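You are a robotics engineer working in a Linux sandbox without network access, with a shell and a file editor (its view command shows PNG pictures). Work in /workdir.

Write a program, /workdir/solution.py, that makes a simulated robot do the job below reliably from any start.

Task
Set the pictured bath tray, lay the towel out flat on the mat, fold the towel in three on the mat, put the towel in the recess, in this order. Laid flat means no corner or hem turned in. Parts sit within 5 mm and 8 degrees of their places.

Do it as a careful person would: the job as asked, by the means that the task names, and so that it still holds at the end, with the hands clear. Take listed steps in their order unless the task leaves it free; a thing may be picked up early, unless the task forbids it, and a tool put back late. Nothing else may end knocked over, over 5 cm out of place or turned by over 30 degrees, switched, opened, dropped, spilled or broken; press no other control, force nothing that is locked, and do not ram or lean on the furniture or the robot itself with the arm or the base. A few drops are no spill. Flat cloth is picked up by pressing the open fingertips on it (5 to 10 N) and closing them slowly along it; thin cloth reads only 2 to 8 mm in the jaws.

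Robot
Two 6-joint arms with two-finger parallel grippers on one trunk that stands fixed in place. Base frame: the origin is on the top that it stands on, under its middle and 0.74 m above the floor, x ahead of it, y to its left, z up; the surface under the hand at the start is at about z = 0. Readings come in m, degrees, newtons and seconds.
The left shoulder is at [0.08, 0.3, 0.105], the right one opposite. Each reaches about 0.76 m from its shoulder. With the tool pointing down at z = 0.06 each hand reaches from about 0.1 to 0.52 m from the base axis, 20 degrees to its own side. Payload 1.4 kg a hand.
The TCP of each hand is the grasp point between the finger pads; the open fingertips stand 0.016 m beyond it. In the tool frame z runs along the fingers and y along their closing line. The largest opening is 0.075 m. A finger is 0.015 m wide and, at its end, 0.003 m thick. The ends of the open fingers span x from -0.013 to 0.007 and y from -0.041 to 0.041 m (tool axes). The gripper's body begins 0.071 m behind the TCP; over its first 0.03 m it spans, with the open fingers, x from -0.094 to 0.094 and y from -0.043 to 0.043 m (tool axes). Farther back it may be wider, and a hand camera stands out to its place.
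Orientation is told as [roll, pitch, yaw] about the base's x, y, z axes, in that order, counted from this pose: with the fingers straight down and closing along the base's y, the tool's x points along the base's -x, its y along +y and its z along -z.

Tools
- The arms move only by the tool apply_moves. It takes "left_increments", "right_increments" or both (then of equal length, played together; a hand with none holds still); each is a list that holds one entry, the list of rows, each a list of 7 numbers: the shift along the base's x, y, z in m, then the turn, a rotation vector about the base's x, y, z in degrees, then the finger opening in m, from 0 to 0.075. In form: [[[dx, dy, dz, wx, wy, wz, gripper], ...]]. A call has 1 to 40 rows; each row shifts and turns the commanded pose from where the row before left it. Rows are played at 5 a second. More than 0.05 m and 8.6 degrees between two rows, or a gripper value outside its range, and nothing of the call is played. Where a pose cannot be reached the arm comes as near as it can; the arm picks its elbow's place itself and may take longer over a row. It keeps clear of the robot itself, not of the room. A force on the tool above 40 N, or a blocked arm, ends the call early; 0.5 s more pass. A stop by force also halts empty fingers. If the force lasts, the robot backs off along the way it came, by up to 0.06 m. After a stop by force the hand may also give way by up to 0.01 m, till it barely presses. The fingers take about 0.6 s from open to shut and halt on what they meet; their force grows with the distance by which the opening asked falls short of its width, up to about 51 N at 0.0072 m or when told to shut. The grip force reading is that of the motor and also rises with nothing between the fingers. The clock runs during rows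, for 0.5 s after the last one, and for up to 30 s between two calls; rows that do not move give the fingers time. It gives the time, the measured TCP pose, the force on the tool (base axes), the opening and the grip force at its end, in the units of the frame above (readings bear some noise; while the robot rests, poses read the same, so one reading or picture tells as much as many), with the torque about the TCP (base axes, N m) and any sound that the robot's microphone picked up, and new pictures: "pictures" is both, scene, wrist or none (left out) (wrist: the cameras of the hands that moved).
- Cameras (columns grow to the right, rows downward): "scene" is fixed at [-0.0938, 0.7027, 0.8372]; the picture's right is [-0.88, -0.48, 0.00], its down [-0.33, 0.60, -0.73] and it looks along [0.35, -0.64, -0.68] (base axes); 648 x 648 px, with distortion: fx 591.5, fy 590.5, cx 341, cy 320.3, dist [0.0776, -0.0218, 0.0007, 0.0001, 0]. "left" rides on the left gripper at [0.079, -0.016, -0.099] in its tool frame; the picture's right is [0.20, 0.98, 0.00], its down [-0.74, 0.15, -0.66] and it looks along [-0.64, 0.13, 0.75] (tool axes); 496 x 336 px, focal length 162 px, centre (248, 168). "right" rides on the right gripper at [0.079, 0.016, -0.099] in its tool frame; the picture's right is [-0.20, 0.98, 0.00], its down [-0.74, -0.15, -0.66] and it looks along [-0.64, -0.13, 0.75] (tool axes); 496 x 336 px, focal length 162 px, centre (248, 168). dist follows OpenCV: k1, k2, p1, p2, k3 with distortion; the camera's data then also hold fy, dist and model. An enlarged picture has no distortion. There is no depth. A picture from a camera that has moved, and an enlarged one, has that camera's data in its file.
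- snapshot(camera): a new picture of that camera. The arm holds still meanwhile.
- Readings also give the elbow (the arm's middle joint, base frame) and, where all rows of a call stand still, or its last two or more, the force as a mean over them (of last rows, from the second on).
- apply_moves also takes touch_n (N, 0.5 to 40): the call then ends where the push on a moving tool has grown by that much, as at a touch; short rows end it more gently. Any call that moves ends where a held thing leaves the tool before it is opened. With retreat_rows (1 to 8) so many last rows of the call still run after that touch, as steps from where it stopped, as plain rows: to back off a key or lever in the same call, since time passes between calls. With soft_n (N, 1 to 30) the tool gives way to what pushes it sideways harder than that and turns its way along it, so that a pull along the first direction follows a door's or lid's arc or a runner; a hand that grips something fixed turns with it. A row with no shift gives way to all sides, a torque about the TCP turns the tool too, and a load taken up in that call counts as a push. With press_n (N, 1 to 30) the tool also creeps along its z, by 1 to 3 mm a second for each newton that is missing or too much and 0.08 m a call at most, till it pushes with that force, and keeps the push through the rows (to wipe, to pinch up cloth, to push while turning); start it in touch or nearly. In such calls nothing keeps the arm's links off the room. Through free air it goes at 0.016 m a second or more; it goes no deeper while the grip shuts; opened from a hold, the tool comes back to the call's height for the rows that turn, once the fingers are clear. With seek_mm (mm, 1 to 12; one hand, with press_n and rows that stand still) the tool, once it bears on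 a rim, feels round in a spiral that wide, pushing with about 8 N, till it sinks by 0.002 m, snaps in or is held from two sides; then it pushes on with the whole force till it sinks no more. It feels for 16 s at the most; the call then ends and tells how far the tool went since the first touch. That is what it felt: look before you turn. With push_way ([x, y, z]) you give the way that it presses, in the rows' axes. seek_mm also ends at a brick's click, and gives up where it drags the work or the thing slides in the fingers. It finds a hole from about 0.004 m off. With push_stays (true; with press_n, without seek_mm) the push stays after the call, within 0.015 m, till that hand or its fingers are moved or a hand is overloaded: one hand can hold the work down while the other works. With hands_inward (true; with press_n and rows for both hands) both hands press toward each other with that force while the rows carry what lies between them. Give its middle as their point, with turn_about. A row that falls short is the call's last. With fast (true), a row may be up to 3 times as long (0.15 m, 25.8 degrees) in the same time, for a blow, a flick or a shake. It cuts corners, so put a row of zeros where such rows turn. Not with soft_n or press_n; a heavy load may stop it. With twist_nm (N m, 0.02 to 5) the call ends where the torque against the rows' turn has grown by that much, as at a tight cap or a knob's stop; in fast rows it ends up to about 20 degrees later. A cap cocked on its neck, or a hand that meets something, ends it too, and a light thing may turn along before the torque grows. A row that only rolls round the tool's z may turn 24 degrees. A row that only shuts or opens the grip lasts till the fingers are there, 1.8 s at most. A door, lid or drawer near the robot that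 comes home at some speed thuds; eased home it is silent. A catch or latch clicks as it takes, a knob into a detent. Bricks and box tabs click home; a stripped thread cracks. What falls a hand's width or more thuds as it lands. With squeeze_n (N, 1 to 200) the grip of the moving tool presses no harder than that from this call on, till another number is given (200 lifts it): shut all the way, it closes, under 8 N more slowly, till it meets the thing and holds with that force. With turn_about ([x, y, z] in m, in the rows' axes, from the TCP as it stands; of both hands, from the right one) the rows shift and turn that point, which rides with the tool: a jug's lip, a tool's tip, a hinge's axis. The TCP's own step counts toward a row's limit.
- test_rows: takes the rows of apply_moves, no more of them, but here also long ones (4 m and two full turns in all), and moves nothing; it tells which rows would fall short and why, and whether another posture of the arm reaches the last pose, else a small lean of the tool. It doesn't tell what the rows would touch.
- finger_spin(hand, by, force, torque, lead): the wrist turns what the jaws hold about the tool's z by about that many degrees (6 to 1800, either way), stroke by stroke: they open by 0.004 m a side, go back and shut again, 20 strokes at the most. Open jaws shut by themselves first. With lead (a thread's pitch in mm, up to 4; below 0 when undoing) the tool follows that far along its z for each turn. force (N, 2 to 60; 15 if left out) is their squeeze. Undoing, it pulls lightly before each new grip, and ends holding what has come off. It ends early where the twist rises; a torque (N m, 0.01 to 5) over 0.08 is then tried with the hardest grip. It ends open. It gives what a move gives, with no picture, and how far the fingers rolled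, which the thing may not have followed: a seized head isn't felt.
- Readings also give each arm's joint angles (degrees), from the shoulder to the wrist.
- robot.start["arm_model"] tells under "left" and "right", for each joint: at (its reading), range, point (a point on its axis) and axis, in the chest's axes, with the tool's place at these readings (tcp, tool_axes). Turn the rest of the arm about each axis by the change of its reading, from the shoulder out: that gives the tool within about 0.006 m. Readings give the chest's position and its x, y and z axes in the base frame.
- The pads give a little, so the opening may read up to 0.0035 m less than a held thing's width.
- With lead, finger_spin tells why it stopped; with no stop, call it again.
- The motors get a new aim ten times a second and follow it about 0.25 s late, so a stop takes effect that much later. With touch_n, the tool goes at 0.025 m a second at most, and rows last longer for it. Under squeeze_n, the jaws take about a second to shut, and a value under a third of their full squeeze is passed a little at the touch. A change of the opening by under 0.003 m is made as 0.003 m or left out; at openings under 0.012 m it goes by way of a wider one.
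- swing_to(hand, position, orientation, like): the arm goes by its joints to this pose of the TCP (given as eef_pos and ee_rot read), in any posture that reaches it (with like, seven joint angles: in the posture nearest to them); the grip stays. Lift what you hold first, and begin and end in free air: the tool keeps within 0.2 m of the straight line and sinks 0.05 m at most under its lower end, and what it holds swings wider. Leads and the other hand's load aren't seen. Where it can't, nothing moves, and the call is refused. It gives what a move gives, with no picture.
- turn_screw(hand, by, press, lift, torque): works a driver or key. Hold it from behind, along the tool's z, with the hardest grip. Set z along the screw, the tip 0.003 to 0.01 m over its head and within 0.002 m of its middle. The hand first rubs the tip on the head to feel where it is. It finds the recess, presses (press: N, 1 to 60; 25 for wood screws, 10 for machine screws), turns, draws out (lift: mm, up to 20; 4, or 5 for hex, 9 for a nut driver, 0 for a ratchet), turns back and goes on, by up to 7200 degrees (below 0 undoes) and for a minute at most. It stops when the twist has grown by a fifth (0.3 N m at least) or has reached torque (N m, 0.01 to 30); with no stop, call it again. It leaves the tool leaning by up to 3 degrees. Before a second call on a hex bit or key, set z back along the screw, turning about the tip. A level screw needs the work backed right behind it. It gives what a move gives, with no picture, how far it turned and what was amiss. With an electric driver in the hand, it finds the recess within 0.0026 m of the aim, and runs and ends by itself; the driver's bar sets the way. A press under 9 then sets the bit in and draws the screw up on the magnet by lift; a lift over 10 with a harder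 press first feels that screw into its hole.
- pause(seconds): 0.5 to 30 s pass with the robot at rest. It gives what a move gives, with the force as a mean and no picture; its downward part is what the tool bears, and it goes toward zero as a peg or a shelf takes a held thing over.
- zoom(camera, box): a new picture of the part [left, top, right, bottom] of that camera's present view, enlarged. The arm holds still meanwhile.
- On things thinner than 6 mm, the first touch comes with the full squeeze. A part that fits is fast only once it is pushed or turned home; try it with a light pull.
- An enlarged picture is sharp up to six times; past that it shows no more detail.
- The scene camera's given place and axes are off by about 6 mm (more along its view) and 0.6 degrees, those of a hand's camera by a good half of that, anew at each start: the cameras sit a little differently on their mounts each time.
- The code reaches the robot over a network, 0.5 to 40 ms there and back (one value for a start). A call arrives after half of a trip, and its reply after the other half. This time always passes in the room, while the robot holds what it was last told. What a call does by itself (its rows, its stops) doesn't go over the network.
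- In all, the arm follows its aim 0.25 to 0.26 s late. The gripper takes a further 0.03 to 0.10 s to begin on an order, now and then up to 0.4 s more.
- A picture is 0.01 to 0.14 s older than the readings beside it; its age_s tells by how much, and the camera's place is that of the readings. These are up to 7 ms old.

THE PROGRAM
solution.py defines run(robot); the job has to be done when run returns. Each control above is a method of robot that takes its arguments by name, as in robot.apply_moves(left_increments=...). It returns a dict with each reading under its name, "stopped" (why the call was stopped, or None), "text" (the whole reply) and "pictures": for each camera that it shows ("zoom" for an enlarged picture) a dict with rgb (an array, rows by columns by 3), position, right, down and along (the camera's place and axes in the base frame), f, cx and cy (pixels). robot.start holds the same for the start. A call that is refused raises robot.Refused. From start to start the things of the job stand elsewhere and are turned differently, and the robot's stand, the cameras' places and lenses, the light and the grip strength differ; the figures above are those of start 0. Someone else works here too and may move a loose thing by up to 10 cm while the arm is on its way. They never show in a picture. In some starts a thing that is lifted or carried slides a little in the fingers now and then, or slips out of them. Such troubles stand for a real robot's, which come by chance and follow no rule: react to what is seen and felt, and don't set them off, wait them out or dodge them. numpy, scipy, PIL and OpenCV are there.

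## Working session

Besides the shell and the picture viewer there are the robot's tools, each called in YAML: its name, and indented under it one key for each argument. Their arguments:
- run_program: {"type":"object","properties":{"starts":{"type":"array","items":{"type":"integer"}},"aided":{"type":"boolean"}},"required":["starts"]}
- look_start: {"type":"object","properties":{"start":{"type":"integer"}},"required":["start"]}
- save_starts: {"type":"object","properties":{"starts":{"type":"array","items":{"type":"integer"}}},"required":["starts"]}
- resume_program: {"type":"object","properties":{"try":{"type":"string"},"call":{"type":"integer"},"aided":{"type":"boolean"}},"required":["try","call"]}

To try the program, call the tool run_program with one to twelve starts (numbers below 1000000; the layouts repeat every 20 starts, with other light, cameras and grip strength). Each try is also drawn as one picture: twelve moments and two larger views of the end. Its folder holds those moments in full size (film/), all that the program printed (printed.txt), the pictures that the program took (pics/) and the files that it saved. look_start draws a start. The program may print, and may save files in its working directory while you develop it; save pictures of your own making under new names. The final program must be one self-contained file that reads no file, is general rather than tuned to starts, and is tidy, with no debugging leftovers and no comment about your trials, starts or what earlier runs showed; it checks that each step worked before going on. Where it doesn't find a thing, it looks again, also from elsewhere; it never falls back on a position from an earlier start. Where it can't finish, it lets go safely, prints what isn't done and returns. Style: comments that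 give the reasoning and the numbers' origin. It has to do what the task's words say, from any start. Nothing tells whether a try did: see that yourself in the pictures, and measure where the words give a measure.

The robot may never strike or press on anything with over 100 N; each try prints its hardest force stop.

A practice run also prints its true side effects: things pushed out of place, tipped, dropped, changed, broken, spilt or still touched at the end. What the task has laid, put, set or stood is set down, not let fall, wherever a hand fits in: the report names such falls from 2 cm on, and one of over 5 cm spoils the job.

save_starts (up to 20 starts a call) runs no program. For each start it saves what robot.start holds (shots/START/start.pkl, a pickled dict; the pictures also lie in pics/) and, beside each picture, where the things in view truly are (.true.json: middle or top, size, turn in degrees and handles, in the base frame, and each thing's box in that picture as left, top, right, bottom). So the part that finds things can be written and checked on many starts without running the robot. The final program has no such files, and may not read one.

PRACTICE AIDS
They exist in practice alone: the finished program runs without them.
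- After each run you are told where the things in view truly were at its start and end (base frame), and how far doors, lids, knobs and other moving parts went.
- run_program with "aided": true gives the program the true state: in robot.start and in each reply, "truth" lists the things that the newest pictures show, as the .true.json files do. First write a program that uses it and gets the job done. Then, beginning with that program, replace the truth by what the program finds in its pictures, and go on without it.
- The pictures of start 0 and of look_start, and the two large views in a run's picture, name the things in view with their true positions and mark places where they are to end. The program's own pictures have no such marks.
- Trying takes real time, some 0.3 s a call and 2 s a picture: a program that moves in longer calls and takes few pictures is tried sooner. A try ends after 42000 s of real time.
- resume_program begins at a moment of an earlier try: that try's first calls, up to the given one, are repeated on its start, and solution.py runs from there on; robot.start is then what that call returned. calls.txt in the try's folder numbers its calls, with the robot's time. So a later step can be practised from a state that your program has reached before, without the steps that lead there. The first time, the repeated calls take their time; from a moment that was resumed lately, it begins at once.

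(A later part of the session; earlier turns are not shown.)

View /workdir/v/s.png

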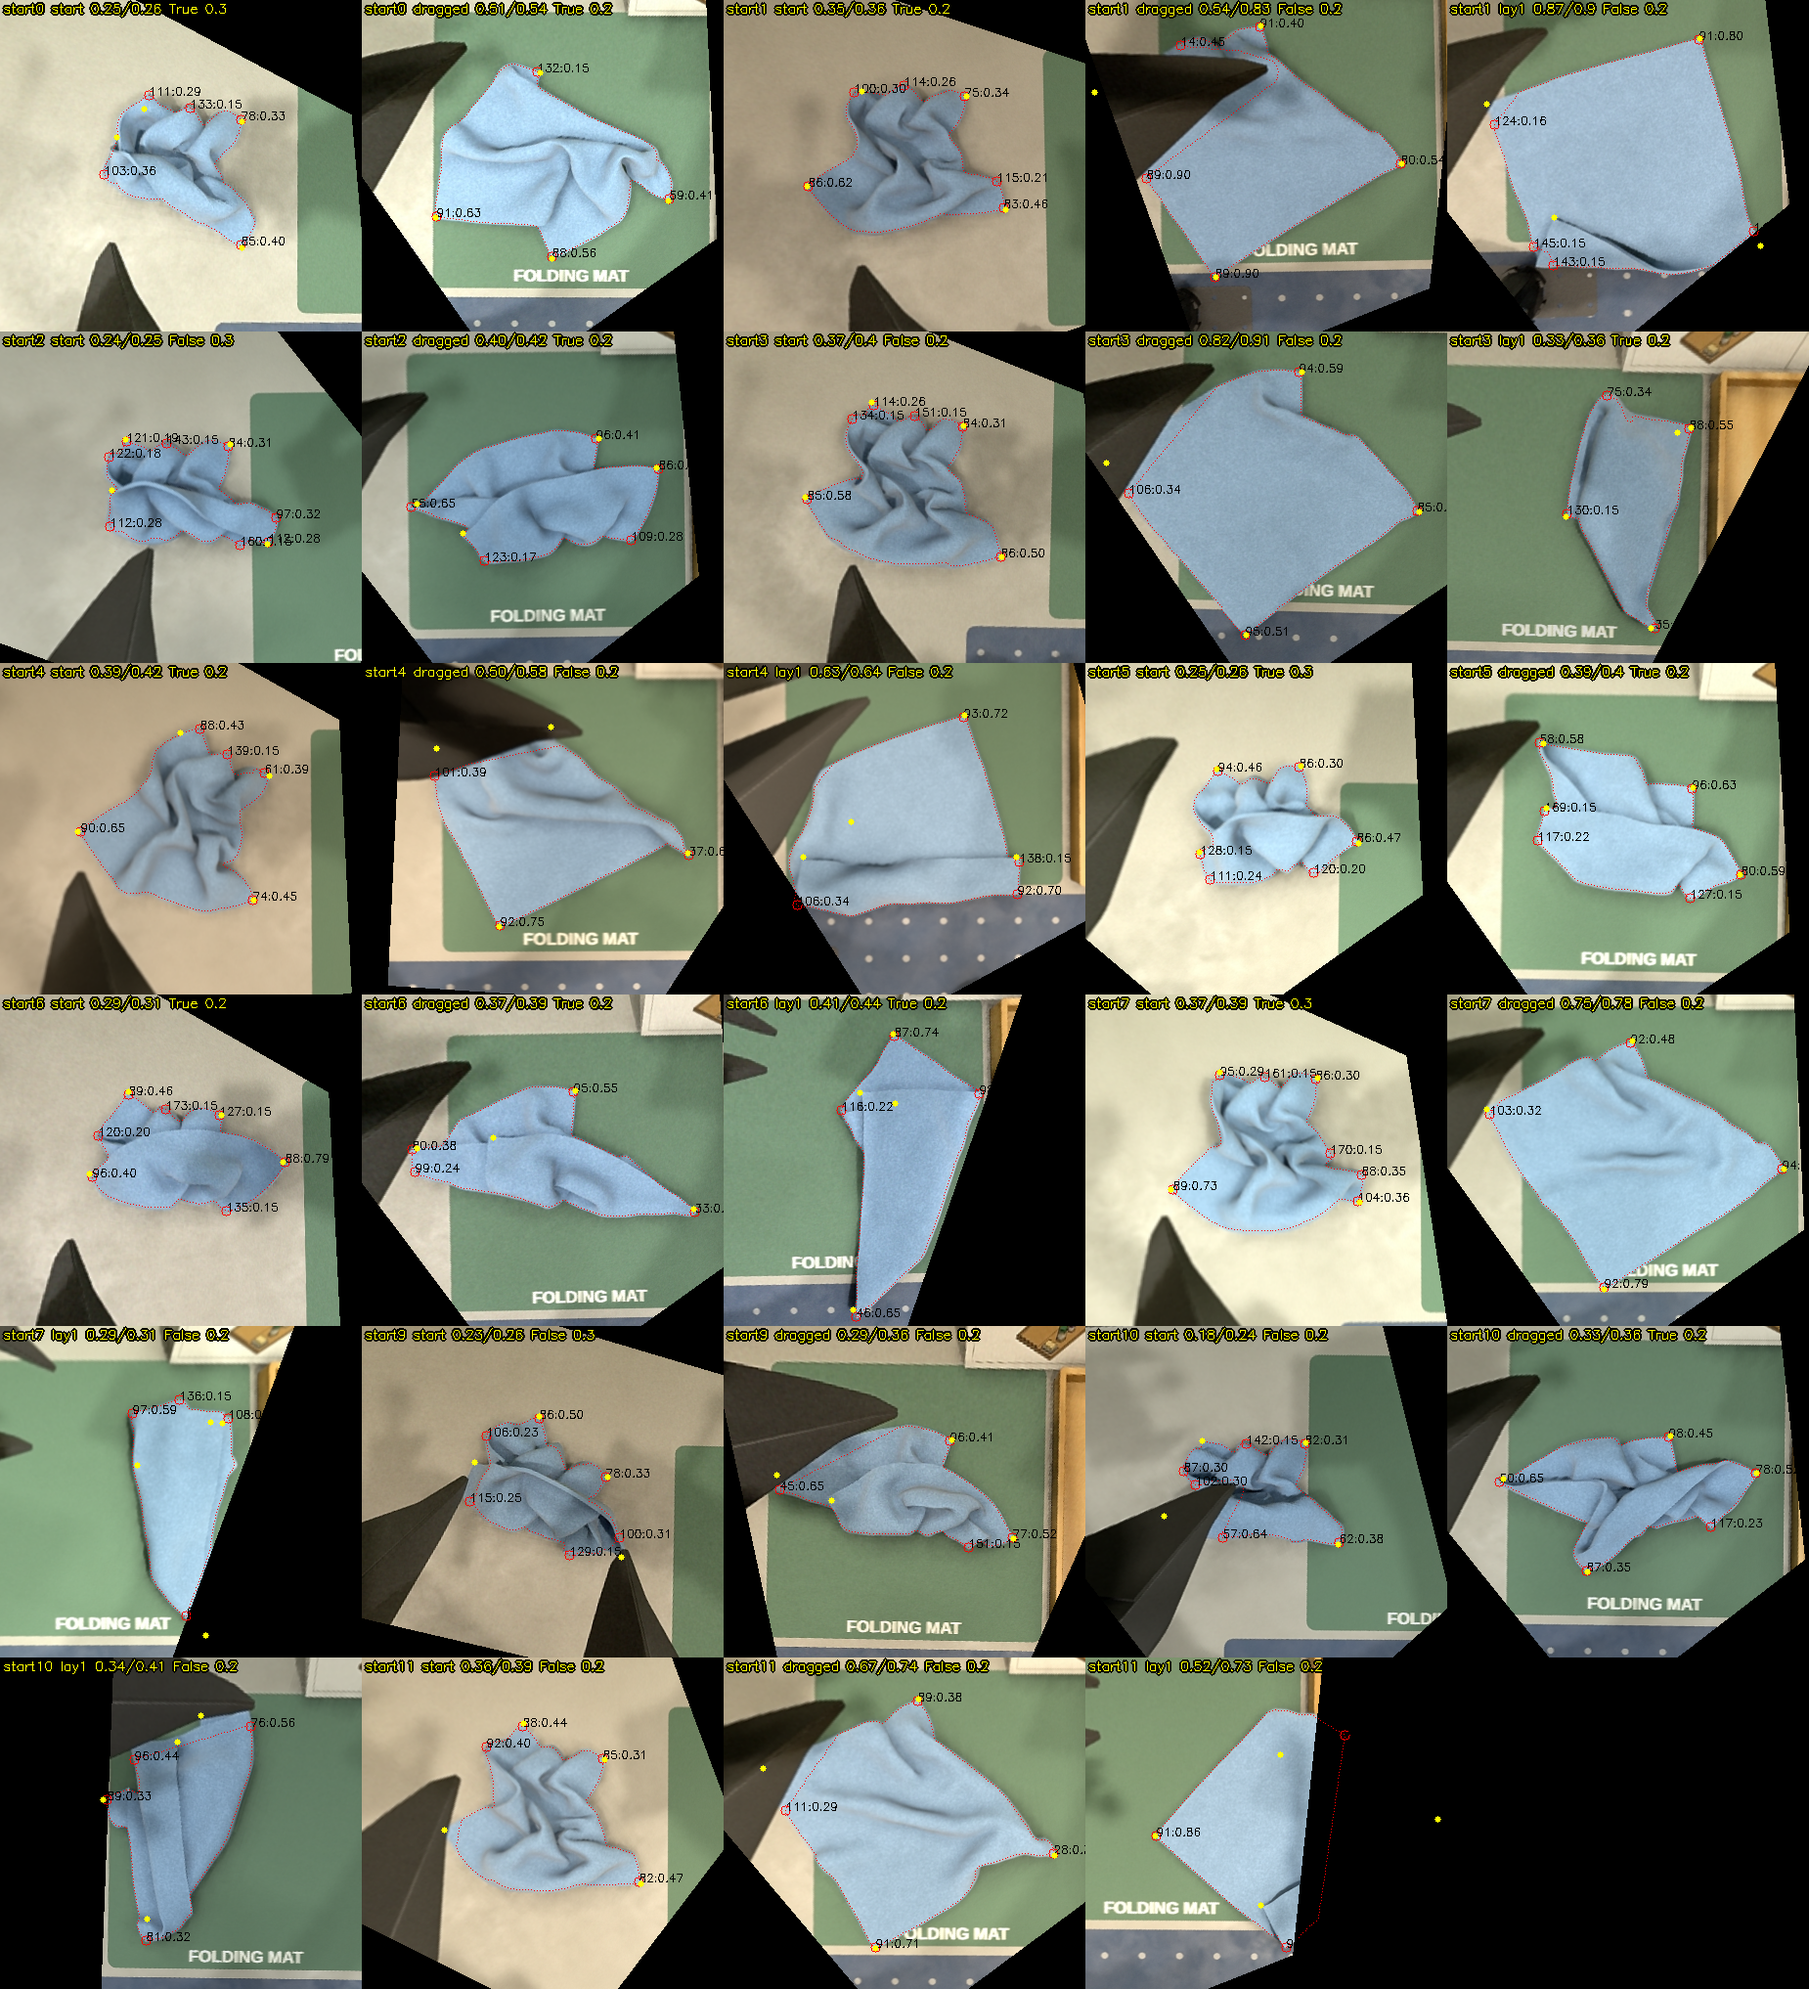

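```bash
cd /workdir; wc -l src/*.py dev/*.py | tail -60; cat src/a_geometry.py
```

```text
   325 src/a_geometry.py
   497 src/b_vision.py
   381 src/c_motion.py
   209 src/d_things.py
   383 src/e_tray.py
   516 src/f_towel.py
    15 dev/a1.py
    62 dev/a2.py
    24 dev/a3.py
     8 dev/build.py
    15 dev/cache.py
    21 dev/cache2.py
    92 dev/core0.py
   117 dev/core1.py
    11 dev/dry.py
    24 dev/e1.py
    27 dev/e2.py
    19 dev/e3.py
   124 dev/e4.py
    12 dev/e5.py
    20 dev/e6.py
   300 dev/e_tray_old.py
    31 dev/fake.py
     6 dev/fakecloth.py
    18 dev/kin0.py
    82 dev/lib.py
     1 dev/model.py
    13 dev/mont.py
    13 dev/reach.py
    49 dev/rec.py
    16 dev/sc.py
    19 dev/sc2.py
    31 dev/sc3.py
    12 dev/t1.py
     7 dev/t10.py
    11 dev/t11.py
    11 dev/t12.py
    17 dev/t13.py
    15 dev/t14.py
     9 dev/t15.py
    30 dev/t16.py
    20 dev/t17.py
    18 dev/t18.py
    10 dev/t19.py
     9 dev/t2.py
    12 dev/t20.py
    18 dev/t21.py
     6 dev/t3.py
    13 dev/t4.py
     6 dev/t5.py
    36 dev/t6.py
    18 dev/t7.py
    15 dev/t8.py
    20 dev/t9.py
    14 dev/tcal.py
    91 dev/trk0.py
    66 dev/trk1.py
    24 dev/vis0.py
  3989 total
import collections
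import contextlib
import copy
import functools
import itertools
import math
import re

import cv2
import numpy as np
from scipy import ndimage
from scipy.spatial.distance import cdist
from scipy.spatial.transform import Rotation

# Lengths are in metres and angles in radians unless a name or comment says degrees.
# A pose is a 4x4 matrix in the base frame.
DEG = math.pi / 180
UP = np.array([0.0, 0.0, 1.0])
FULL_OPEN = 0.075
AJAR = 0.014  # nearly shut fingers hide least from the camera; below 0.012 they move slowly
TIP = 0.016  # the fingertips stand this far beyond the TCP


class Trouble(Exception):
    """A step could not be done; the text says which."""


def excused():
    """For steps of a recovery, which has to go on whether or not they work."""
    return contextlib.suppress(Trouble)


# ---------------------------------------------------------------- geometry

def rot(vector):
    return cv2.Rodrigues(np.asarray(vector, float))[0]


def rotvec(matrix):
    return Rotation.from_matrix(matrix).as_rotvec()


def pose(place, axes=None):
    result = np.eye(4)
    result[:3, 3] = place
    if axes is not None:
        result[:3, :3] = axes
    return result


def flat_pose(x, y, yaw, z=0.0):
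    return pose([x, y, z], rot(yaw * UP))


def apply(frame, points):
    return np.asarray(points, float) @ frame[:3, :3].T + frame[:3, 3]


def inverse(frame):
    return pose(-frame[:3, :3].T @ frame[:3, 3], frame[:3, :3].T)


def nudged(frame, step):
    """The pose shifted by step[:3] and turned about its own origin by step[3:] (base axes)."""
    return pose(frame[:3, 3] + step[:3], rot(step[3:]) @ frame[:3, :3])


def shifted(frame, shift):
    return pose(frame[:3, 3] + shift, frame[:3, :3])


def between(start, end, share):
    turn = rotvec(end[:3, :3] @ start[:3, :3].T)
    return nudged(start, share * np.r_[end[:3, 3] - start[:3, 3], turn])


def norm(vector):
    return float(np.linalg.norm(vector))


def unit(vector):
    return np.asarray(vector, float) / max(norm(vector), 1e-12)


def heading(vector):
    return math.atan2(vector[1], vector[0])


def level(angle):
    return np.array([math.cos(angle), math.sin(angle), 0.0])


def wrap(angle, period=2 * math.pi):
    return (angle + period / 2) % period - period / 2


def tool_axes(yaw, tilt=0.0, toward=None):
    """Fingers down, turned by yaw, then leant by tilt so that they point toward a heading."""
    toward = yaw if toward is None else toward
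    return rot(tilt * level(toward - 90 * DEG)) @ rot(yaw * UP) @ np.diag([-1.0, 1.0, -1.0])


def box_corners(xs, ys, zs):
    return np.array(list(itertools.product(xs, ys, zs)), float)


def solid_distance(gaps):
    """Signed distance to a solid from the gaps to its pairs of faces (last axis)."""
    return np.linalg.norm(np.maximum(gaps, 0), axis=-1) + np.minimum(gaps.max(axis=-1), 0)


def hand_solids(width):
    """Convex parts of the hand in the tool frame: two wedge fingers and the body.

    Tip and body sizes are from the robot's description, the wedges from its pictures."""
    wedge = np.vstack([box_corners((-0.008, 0.007), (0, 0.003), (TIP,)),
                       box_corners((-0.085, 0.007), (0, 0.022), (-0.062, -0.075))])
    fingers = [(wedge + [0, width / 2, 0]) * [1, side, 1] for side in (-1, 1)]
    return fingers + [box_corners((-0.09, -0.003), (-0.043, 0.043), (-0.064, -0.1))]


# Points about 1 cm apart on these solids: on a finger whose inner face is y = 0, and on the body.
FINGER_SKIN = np.array([(x, y, TIP - 0.078 * share) for share in np.linspace(0, 1, 9)
                        for x in np.linspace(-0.008 - 0.077 * share, 0.007, 2 + round(7 * share))
                        for y in (0, 0.003 + 0.019 * share)])
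BODY_SKIN = box_corners(np.linspace(-0.09, -0.003, 7), np.linspace(-0.043, 0.043, 7), (-0.064, -0.095))


def as_balls(points):
    return np.column_stack([points, np.zeros(len(points))])


def ball_gaps(balls, others):
    return cdist(balls[:, :3], others[:, :3]) - others[:, 3] - balls[:, 3:]


# ---------------------------------------------------------------- the arm

class Arm:
    """One arm: base yaw, three pitches, wrist yaw and roll.

    Joint vectors are motor angles. `error` holds what the calibration has learnt of how the
    real arm differs from them, so `hand` and `solve` deal in true poses."""

    # With these motor angles the upper arm stands upright and the tool points along +x.
    STRAIGHT = np.radians([0, 0, 90, 0, 90, 0])
    AXES = np.array([[0, 0, 1], [0, 1, 0], [0, 1, 0], [0, 1, 0], [0, 0, 1], [1, 0, 0]], float)
    # One sigma of the unknowns: joint zeros (the description's 2 to 6 degrees), sag per N m
    # of four joints, the camera's seat (shift, turn) and the arm's foot (shift, lean).
    ERROR_SIGMA = np.r_[[2.5 * DEG] * 6, np.radians([0.3, 0.3, 1.0, 1.0]),
                        [0.0035] * 3, [0.4 * DEG] * 3, [0.0015] * 3, [0.2 * DEG] * 2]

    def __init__(self, name, start):
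        self.name = name
        model = start["arm_model"][name]
        self.used = [i for i, axis in enumerate(model["axis"]) if any(axis)]
        self.limits = np.radians(model["range"])[self.used]
        frame, points, axes = pose(start["chest position"]), [], []
        for i, angle in zip(self.used, self.STRAIGHT):
            axis, point = unit(model["axis"][i]), np.array(model["point"][i])
            points.append(apply(frame, point))
            axes.append(frame[:3, :3] @ axis)
            turn = rot(axis * (angle - model["at"][i] * DEG))
            frame = frame @ pose(point - turn @ point, turn)
        self.signs = np.sign(np.sum(np.array(axes) * self.AXES, axis=1))
        points[4] = points[5] = np.array([points[4][0], points[0][1], points[5][2]])  # where both axes cross
        self.foot = points[0]
        self.base = np.array([[*self.foot[:2], z, 0.052] for z in (0.03, 0.1)])  # as balls
        self.links = np.diff(points + [apply(frame, model["tcp"])], axis=0) * [1, 0, 1]
        self.error = np.zeros(len(self.ERROR_SIGMA))
        self.margin = 0.0  # extra room from the robot's own parts, once its guard has stopped the arm
        # Friction stops each joint about this far short of its command.
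        self.lag = np.radians([0.33, 0.8, 0.9, 0.45, 0.4, 0.7])
        self.read(start)
        self.command = self.q.copy()
        self.grip = min(self.width, FULL_OPEN)
        self.mount = inverse(self.chain(self.q)[0]) @ camera_pose(start["pictures"][name])

    def read(self, reply):
        axes = Rotation.from_euler("xyz", reply[self.name + "_ee_rot"], degrees=True).as_matrix()
        self.read_pose(pose(reply[self.name + "_eef_pos"], axes @ tool_axes(0)),
                       np.radians(reply[self.name + "_joint angles"])[self.used])
        self.width = reply[self.name + "_gripper_width"]

    def read_pose(self, tool, rough):
        """Poses are read ten times finer than the joints, so the angles are taken from them."""
        fine = self.unchain(tool)
        self.q = fine if fine is not None and np.abs(fine - rough).max() < 2 * DEG else rough

    def chain(self, q):
        """Tool pose, joint points and joint axes of a perfect arm."""
        axes, place, points, hinges = np.eye(3), self.foot, [], []
        for axis, link, sign, angle in zip(self.AXES, self.links, self.signs, q - self.STRAIGHT):
            points.append(place)
            hinges.append(sign * axes @ axis)
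            axes = axes @ rot(axis * sign * angle)
            place = place + axes @ link
        tool = axes @ np.array([[0, 0, 1.0], [0, 1, 0], [-1, 0, 0]])
        return pose(place, tool), np.array(points), np.array(hinges)

    def unchain(self, tool):
        """The inverse of `chain` with the elbow up, or None."""
        wrist = apply(tool, [self.links[5][2], 0, -self.links[5][0]]) - self.foot
        swing = heading(wrist)
        along, across, up = rot(-swing * UP) @ tool[:3, 2]
        pitch, yaw = math.atan2(-up, along), math.asin(np.clip(across, -1, 1))
        r = math.hypot(*wrist[:2]) - self.links[0][0] - self.links[3][0] * math.cos(pitch)
        z = wrist[2] - self.links[0][2] + self.links[3][0] * math.sin(pitch)
        upper, fore = norm(self.links[1]), norm(self.links[2])
        cosine = (r * r + z * z - upper * upper - fore * fore) / (2 * upper * fore)
        if abs(cosine) > 1:
            return None
        bend = math.acos(cosine)
        shoulder = math.atan2(r, z) - math.atan2(fore * math.sin(bend), upper + fore * cosine)
        elbow = bend - math.atan2(self.links[2][0], self.links[2][2])
        closing = (rot(swing * UP) @ rot([0, pitch, 0]) @ rot(yaw * UP)).T @ tool[:3, 1]
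        angles = [swing, shoulder, elbow, wrap(pitch - shoulder - elbow), yaw,
                  math.atan2(closing[2], closing[1])]
        return self.STRAIGHT + self.signs * angles

    def load(self, q):
        """Rough gravity torque (N m) on the three pitches and the wrist yaw; sag grows with it."""
        _, shoulder, elbow, wrist, yaw, _ = (q - self.STRAIGHT) * self.signs
        pitch = shoulder + elbow + wrist
        hand = 1.5 * math.cos(pitch) * math.cos(yaw)
        fore = hand + 5.0 * math.cos(shoulder + elbow - 0.24)
        return np.array([fore + 8.3 * math.sin(shoulder), fore, hand,
                         -self.signs[4] * math.sin(pitch) * math.sin(yaw)])

    def slip(self, q):
        """True joint angles less the motors' angles."""
        return self.error[:6] + np.r_[0, self.error[6:10] * self.load(q), 0]

    def stand(self):
        """Shift and lean of the whole arm about its foot."""
        lean = rot(np.r_[self.error[19:21], 0])
        return pose(self.foot + self.error[16:19] - lean @ self.foot, lean)

    def hand(self, q=None):
        q = self.q if q is None else q
        return self.stand() @ self.chain(q + self.slip(q))[0]

    def camera(self, q=None):
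        return self.hand(q) @ nudged(self.mount, self.error[10:16])

    def camera_slopes(self, q):
        """How the camera shifts and turns with each entry of `error`."""
        tool, points, hinges = self.chain(q + self.slip(q))
        eye = apply(tool, self.mount[:3, 3])
        joints = np.vstack([np.cross(hinges, eye - points).T, hinges.T])
        lean = np.vstack([np.cross(np.eye(3)[:2], eye - self.foot).T, np.eye(3)[:, :2]])
        return np.hstack([joints, joints[:, 1:5] * self.load(q), np.kron(np.eye(2), tool[:3, :3]),
                          np.eye(6)[:, :3], lean])

    def solve(self, tool, margin=2.5 * DEG):
        """Motor angles that put the real hand at this pose, or None."""
        true = self.unchain(inverse(self.stand()) @ tool)
        if true is None:
            return None
        q = true - self.slip(true - self.slip(true))
        # A nearly straight elbow (14 degrees) makes the joints race, so it counts as a limit.
        inside = (q > self.limits[:, 0] + margin).all() and (q < self.limits[:, 1] - margin).all()
        return q if inside and q[2] > 28 * DEG else None

    def bearing(self, place):
        return heading(np.asarray(place[:2]) - self.foot[:2])

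    def links_as_balls(self, q):
        """Balls (x, y, z, radius) round the camera with its stalk, the motors and the links."""
        tool, joints, hinges = self.chain(q + self.slip(q))
        eye = self.mount[:3, 3]
        local = [[*(eye + [0.003, 0, -0.004]), 0.019], [*(eye * [0.65, 1, 1.08]), 0.012],
                 [*(eye * [0.3, 1, 1.08]), 0.012], [-0.044, 0, -0.125, 0.04]]
        balls = [[*apply(tool, ball[:3]), ball[3]] for ball in local]
        balls += [[*joints[4], 0.04], [*(joints[4] + 0.06 * self.signs[4] * hinges[4]), 0.037]]
        for a, b in zip(joints[1:3], joints[2:4]):
            balls += [[*(a + share * (b - a)), 0.048] for share in (0.25, 0.5, 0.75, 1)]
        return np.array(balls)

    def own_gap(self, q):
        """How far the hand is from being stopped at its own foot or upper arm.

        The robot's guard keeps 20 mm from the balls round the foot, and 3 mm from those of the arm."""
        links = self.links_as_balls(q)
        hand = np.vstack([as_balls(apply(self.hand(q), np.vstack([BODY_SKIN, FINGER_SKIN]))), links[:6]])
        return min(ball_gaps(hand, self.base).min() - 0.02, ball_gaps(hand, links[6:10]).min() - 0.003) - self.margin

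    def bulk(self, q):
        """The whole arm as a few balls."""
        hand = apply(self.hand(q), [[-0.005, 0, -0.01], [-0.045, 0, -0.075]])
        return np.vstack([np.column_stack([hand, [0.045, 0.068]]), self.links_as_balls(q)])

    def aims(self, path):
        """Commands for a path of postures: each joint is sent past its aim by its friction's lag."""
        place, commands = self.q, [self.command]
        for q in path:
            moves = abs(q - place) > 0.06 * DEG
            commands.append(np.where(moves, q + self.lag * np.sign(q - place), commands[-1]))
            place = np.where(moves, q, place)
        return commands

    def anchor(self, before, commands):
        """Infer the standing command from where the joints came to rest, as it cannot be read.

        A joint that was last sent one way lags on that side; without known commands (after
        a stop or a press) its own movement tells the side."""
        if commands is None:
            side = np.where(abs(self.q - before) > 0.15 * DEG, np.sign(self.q - before), 0)
        else:
            side = np.zeros(6)
            for step in np.diff(commands, axis=0):
                side = np.where(step != 0, np.sign(step), side)
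        self.command = self.q + np.where(side != 0, side * self.lag, np.clip(self.command - before, -self.lag, self.lag))

    def rows(self, commands, grips):
        tools = [self.chain(q)[0] for q in commands]
        return [[*(b[:3, 3] - a[:3, 3]), *(rotvec(b[:3, :3] @ a[:3, :3].T) / DEG), grip]
                for a, b, grip in zip(tools, tools[1:], grips)]


def camera_pose(picture):
    u, _, v = np.linalg.svd(np.array([picture["right"], picture["down"], picture["along"]]).T)
    return pose(picture["position"], u @ v)
```

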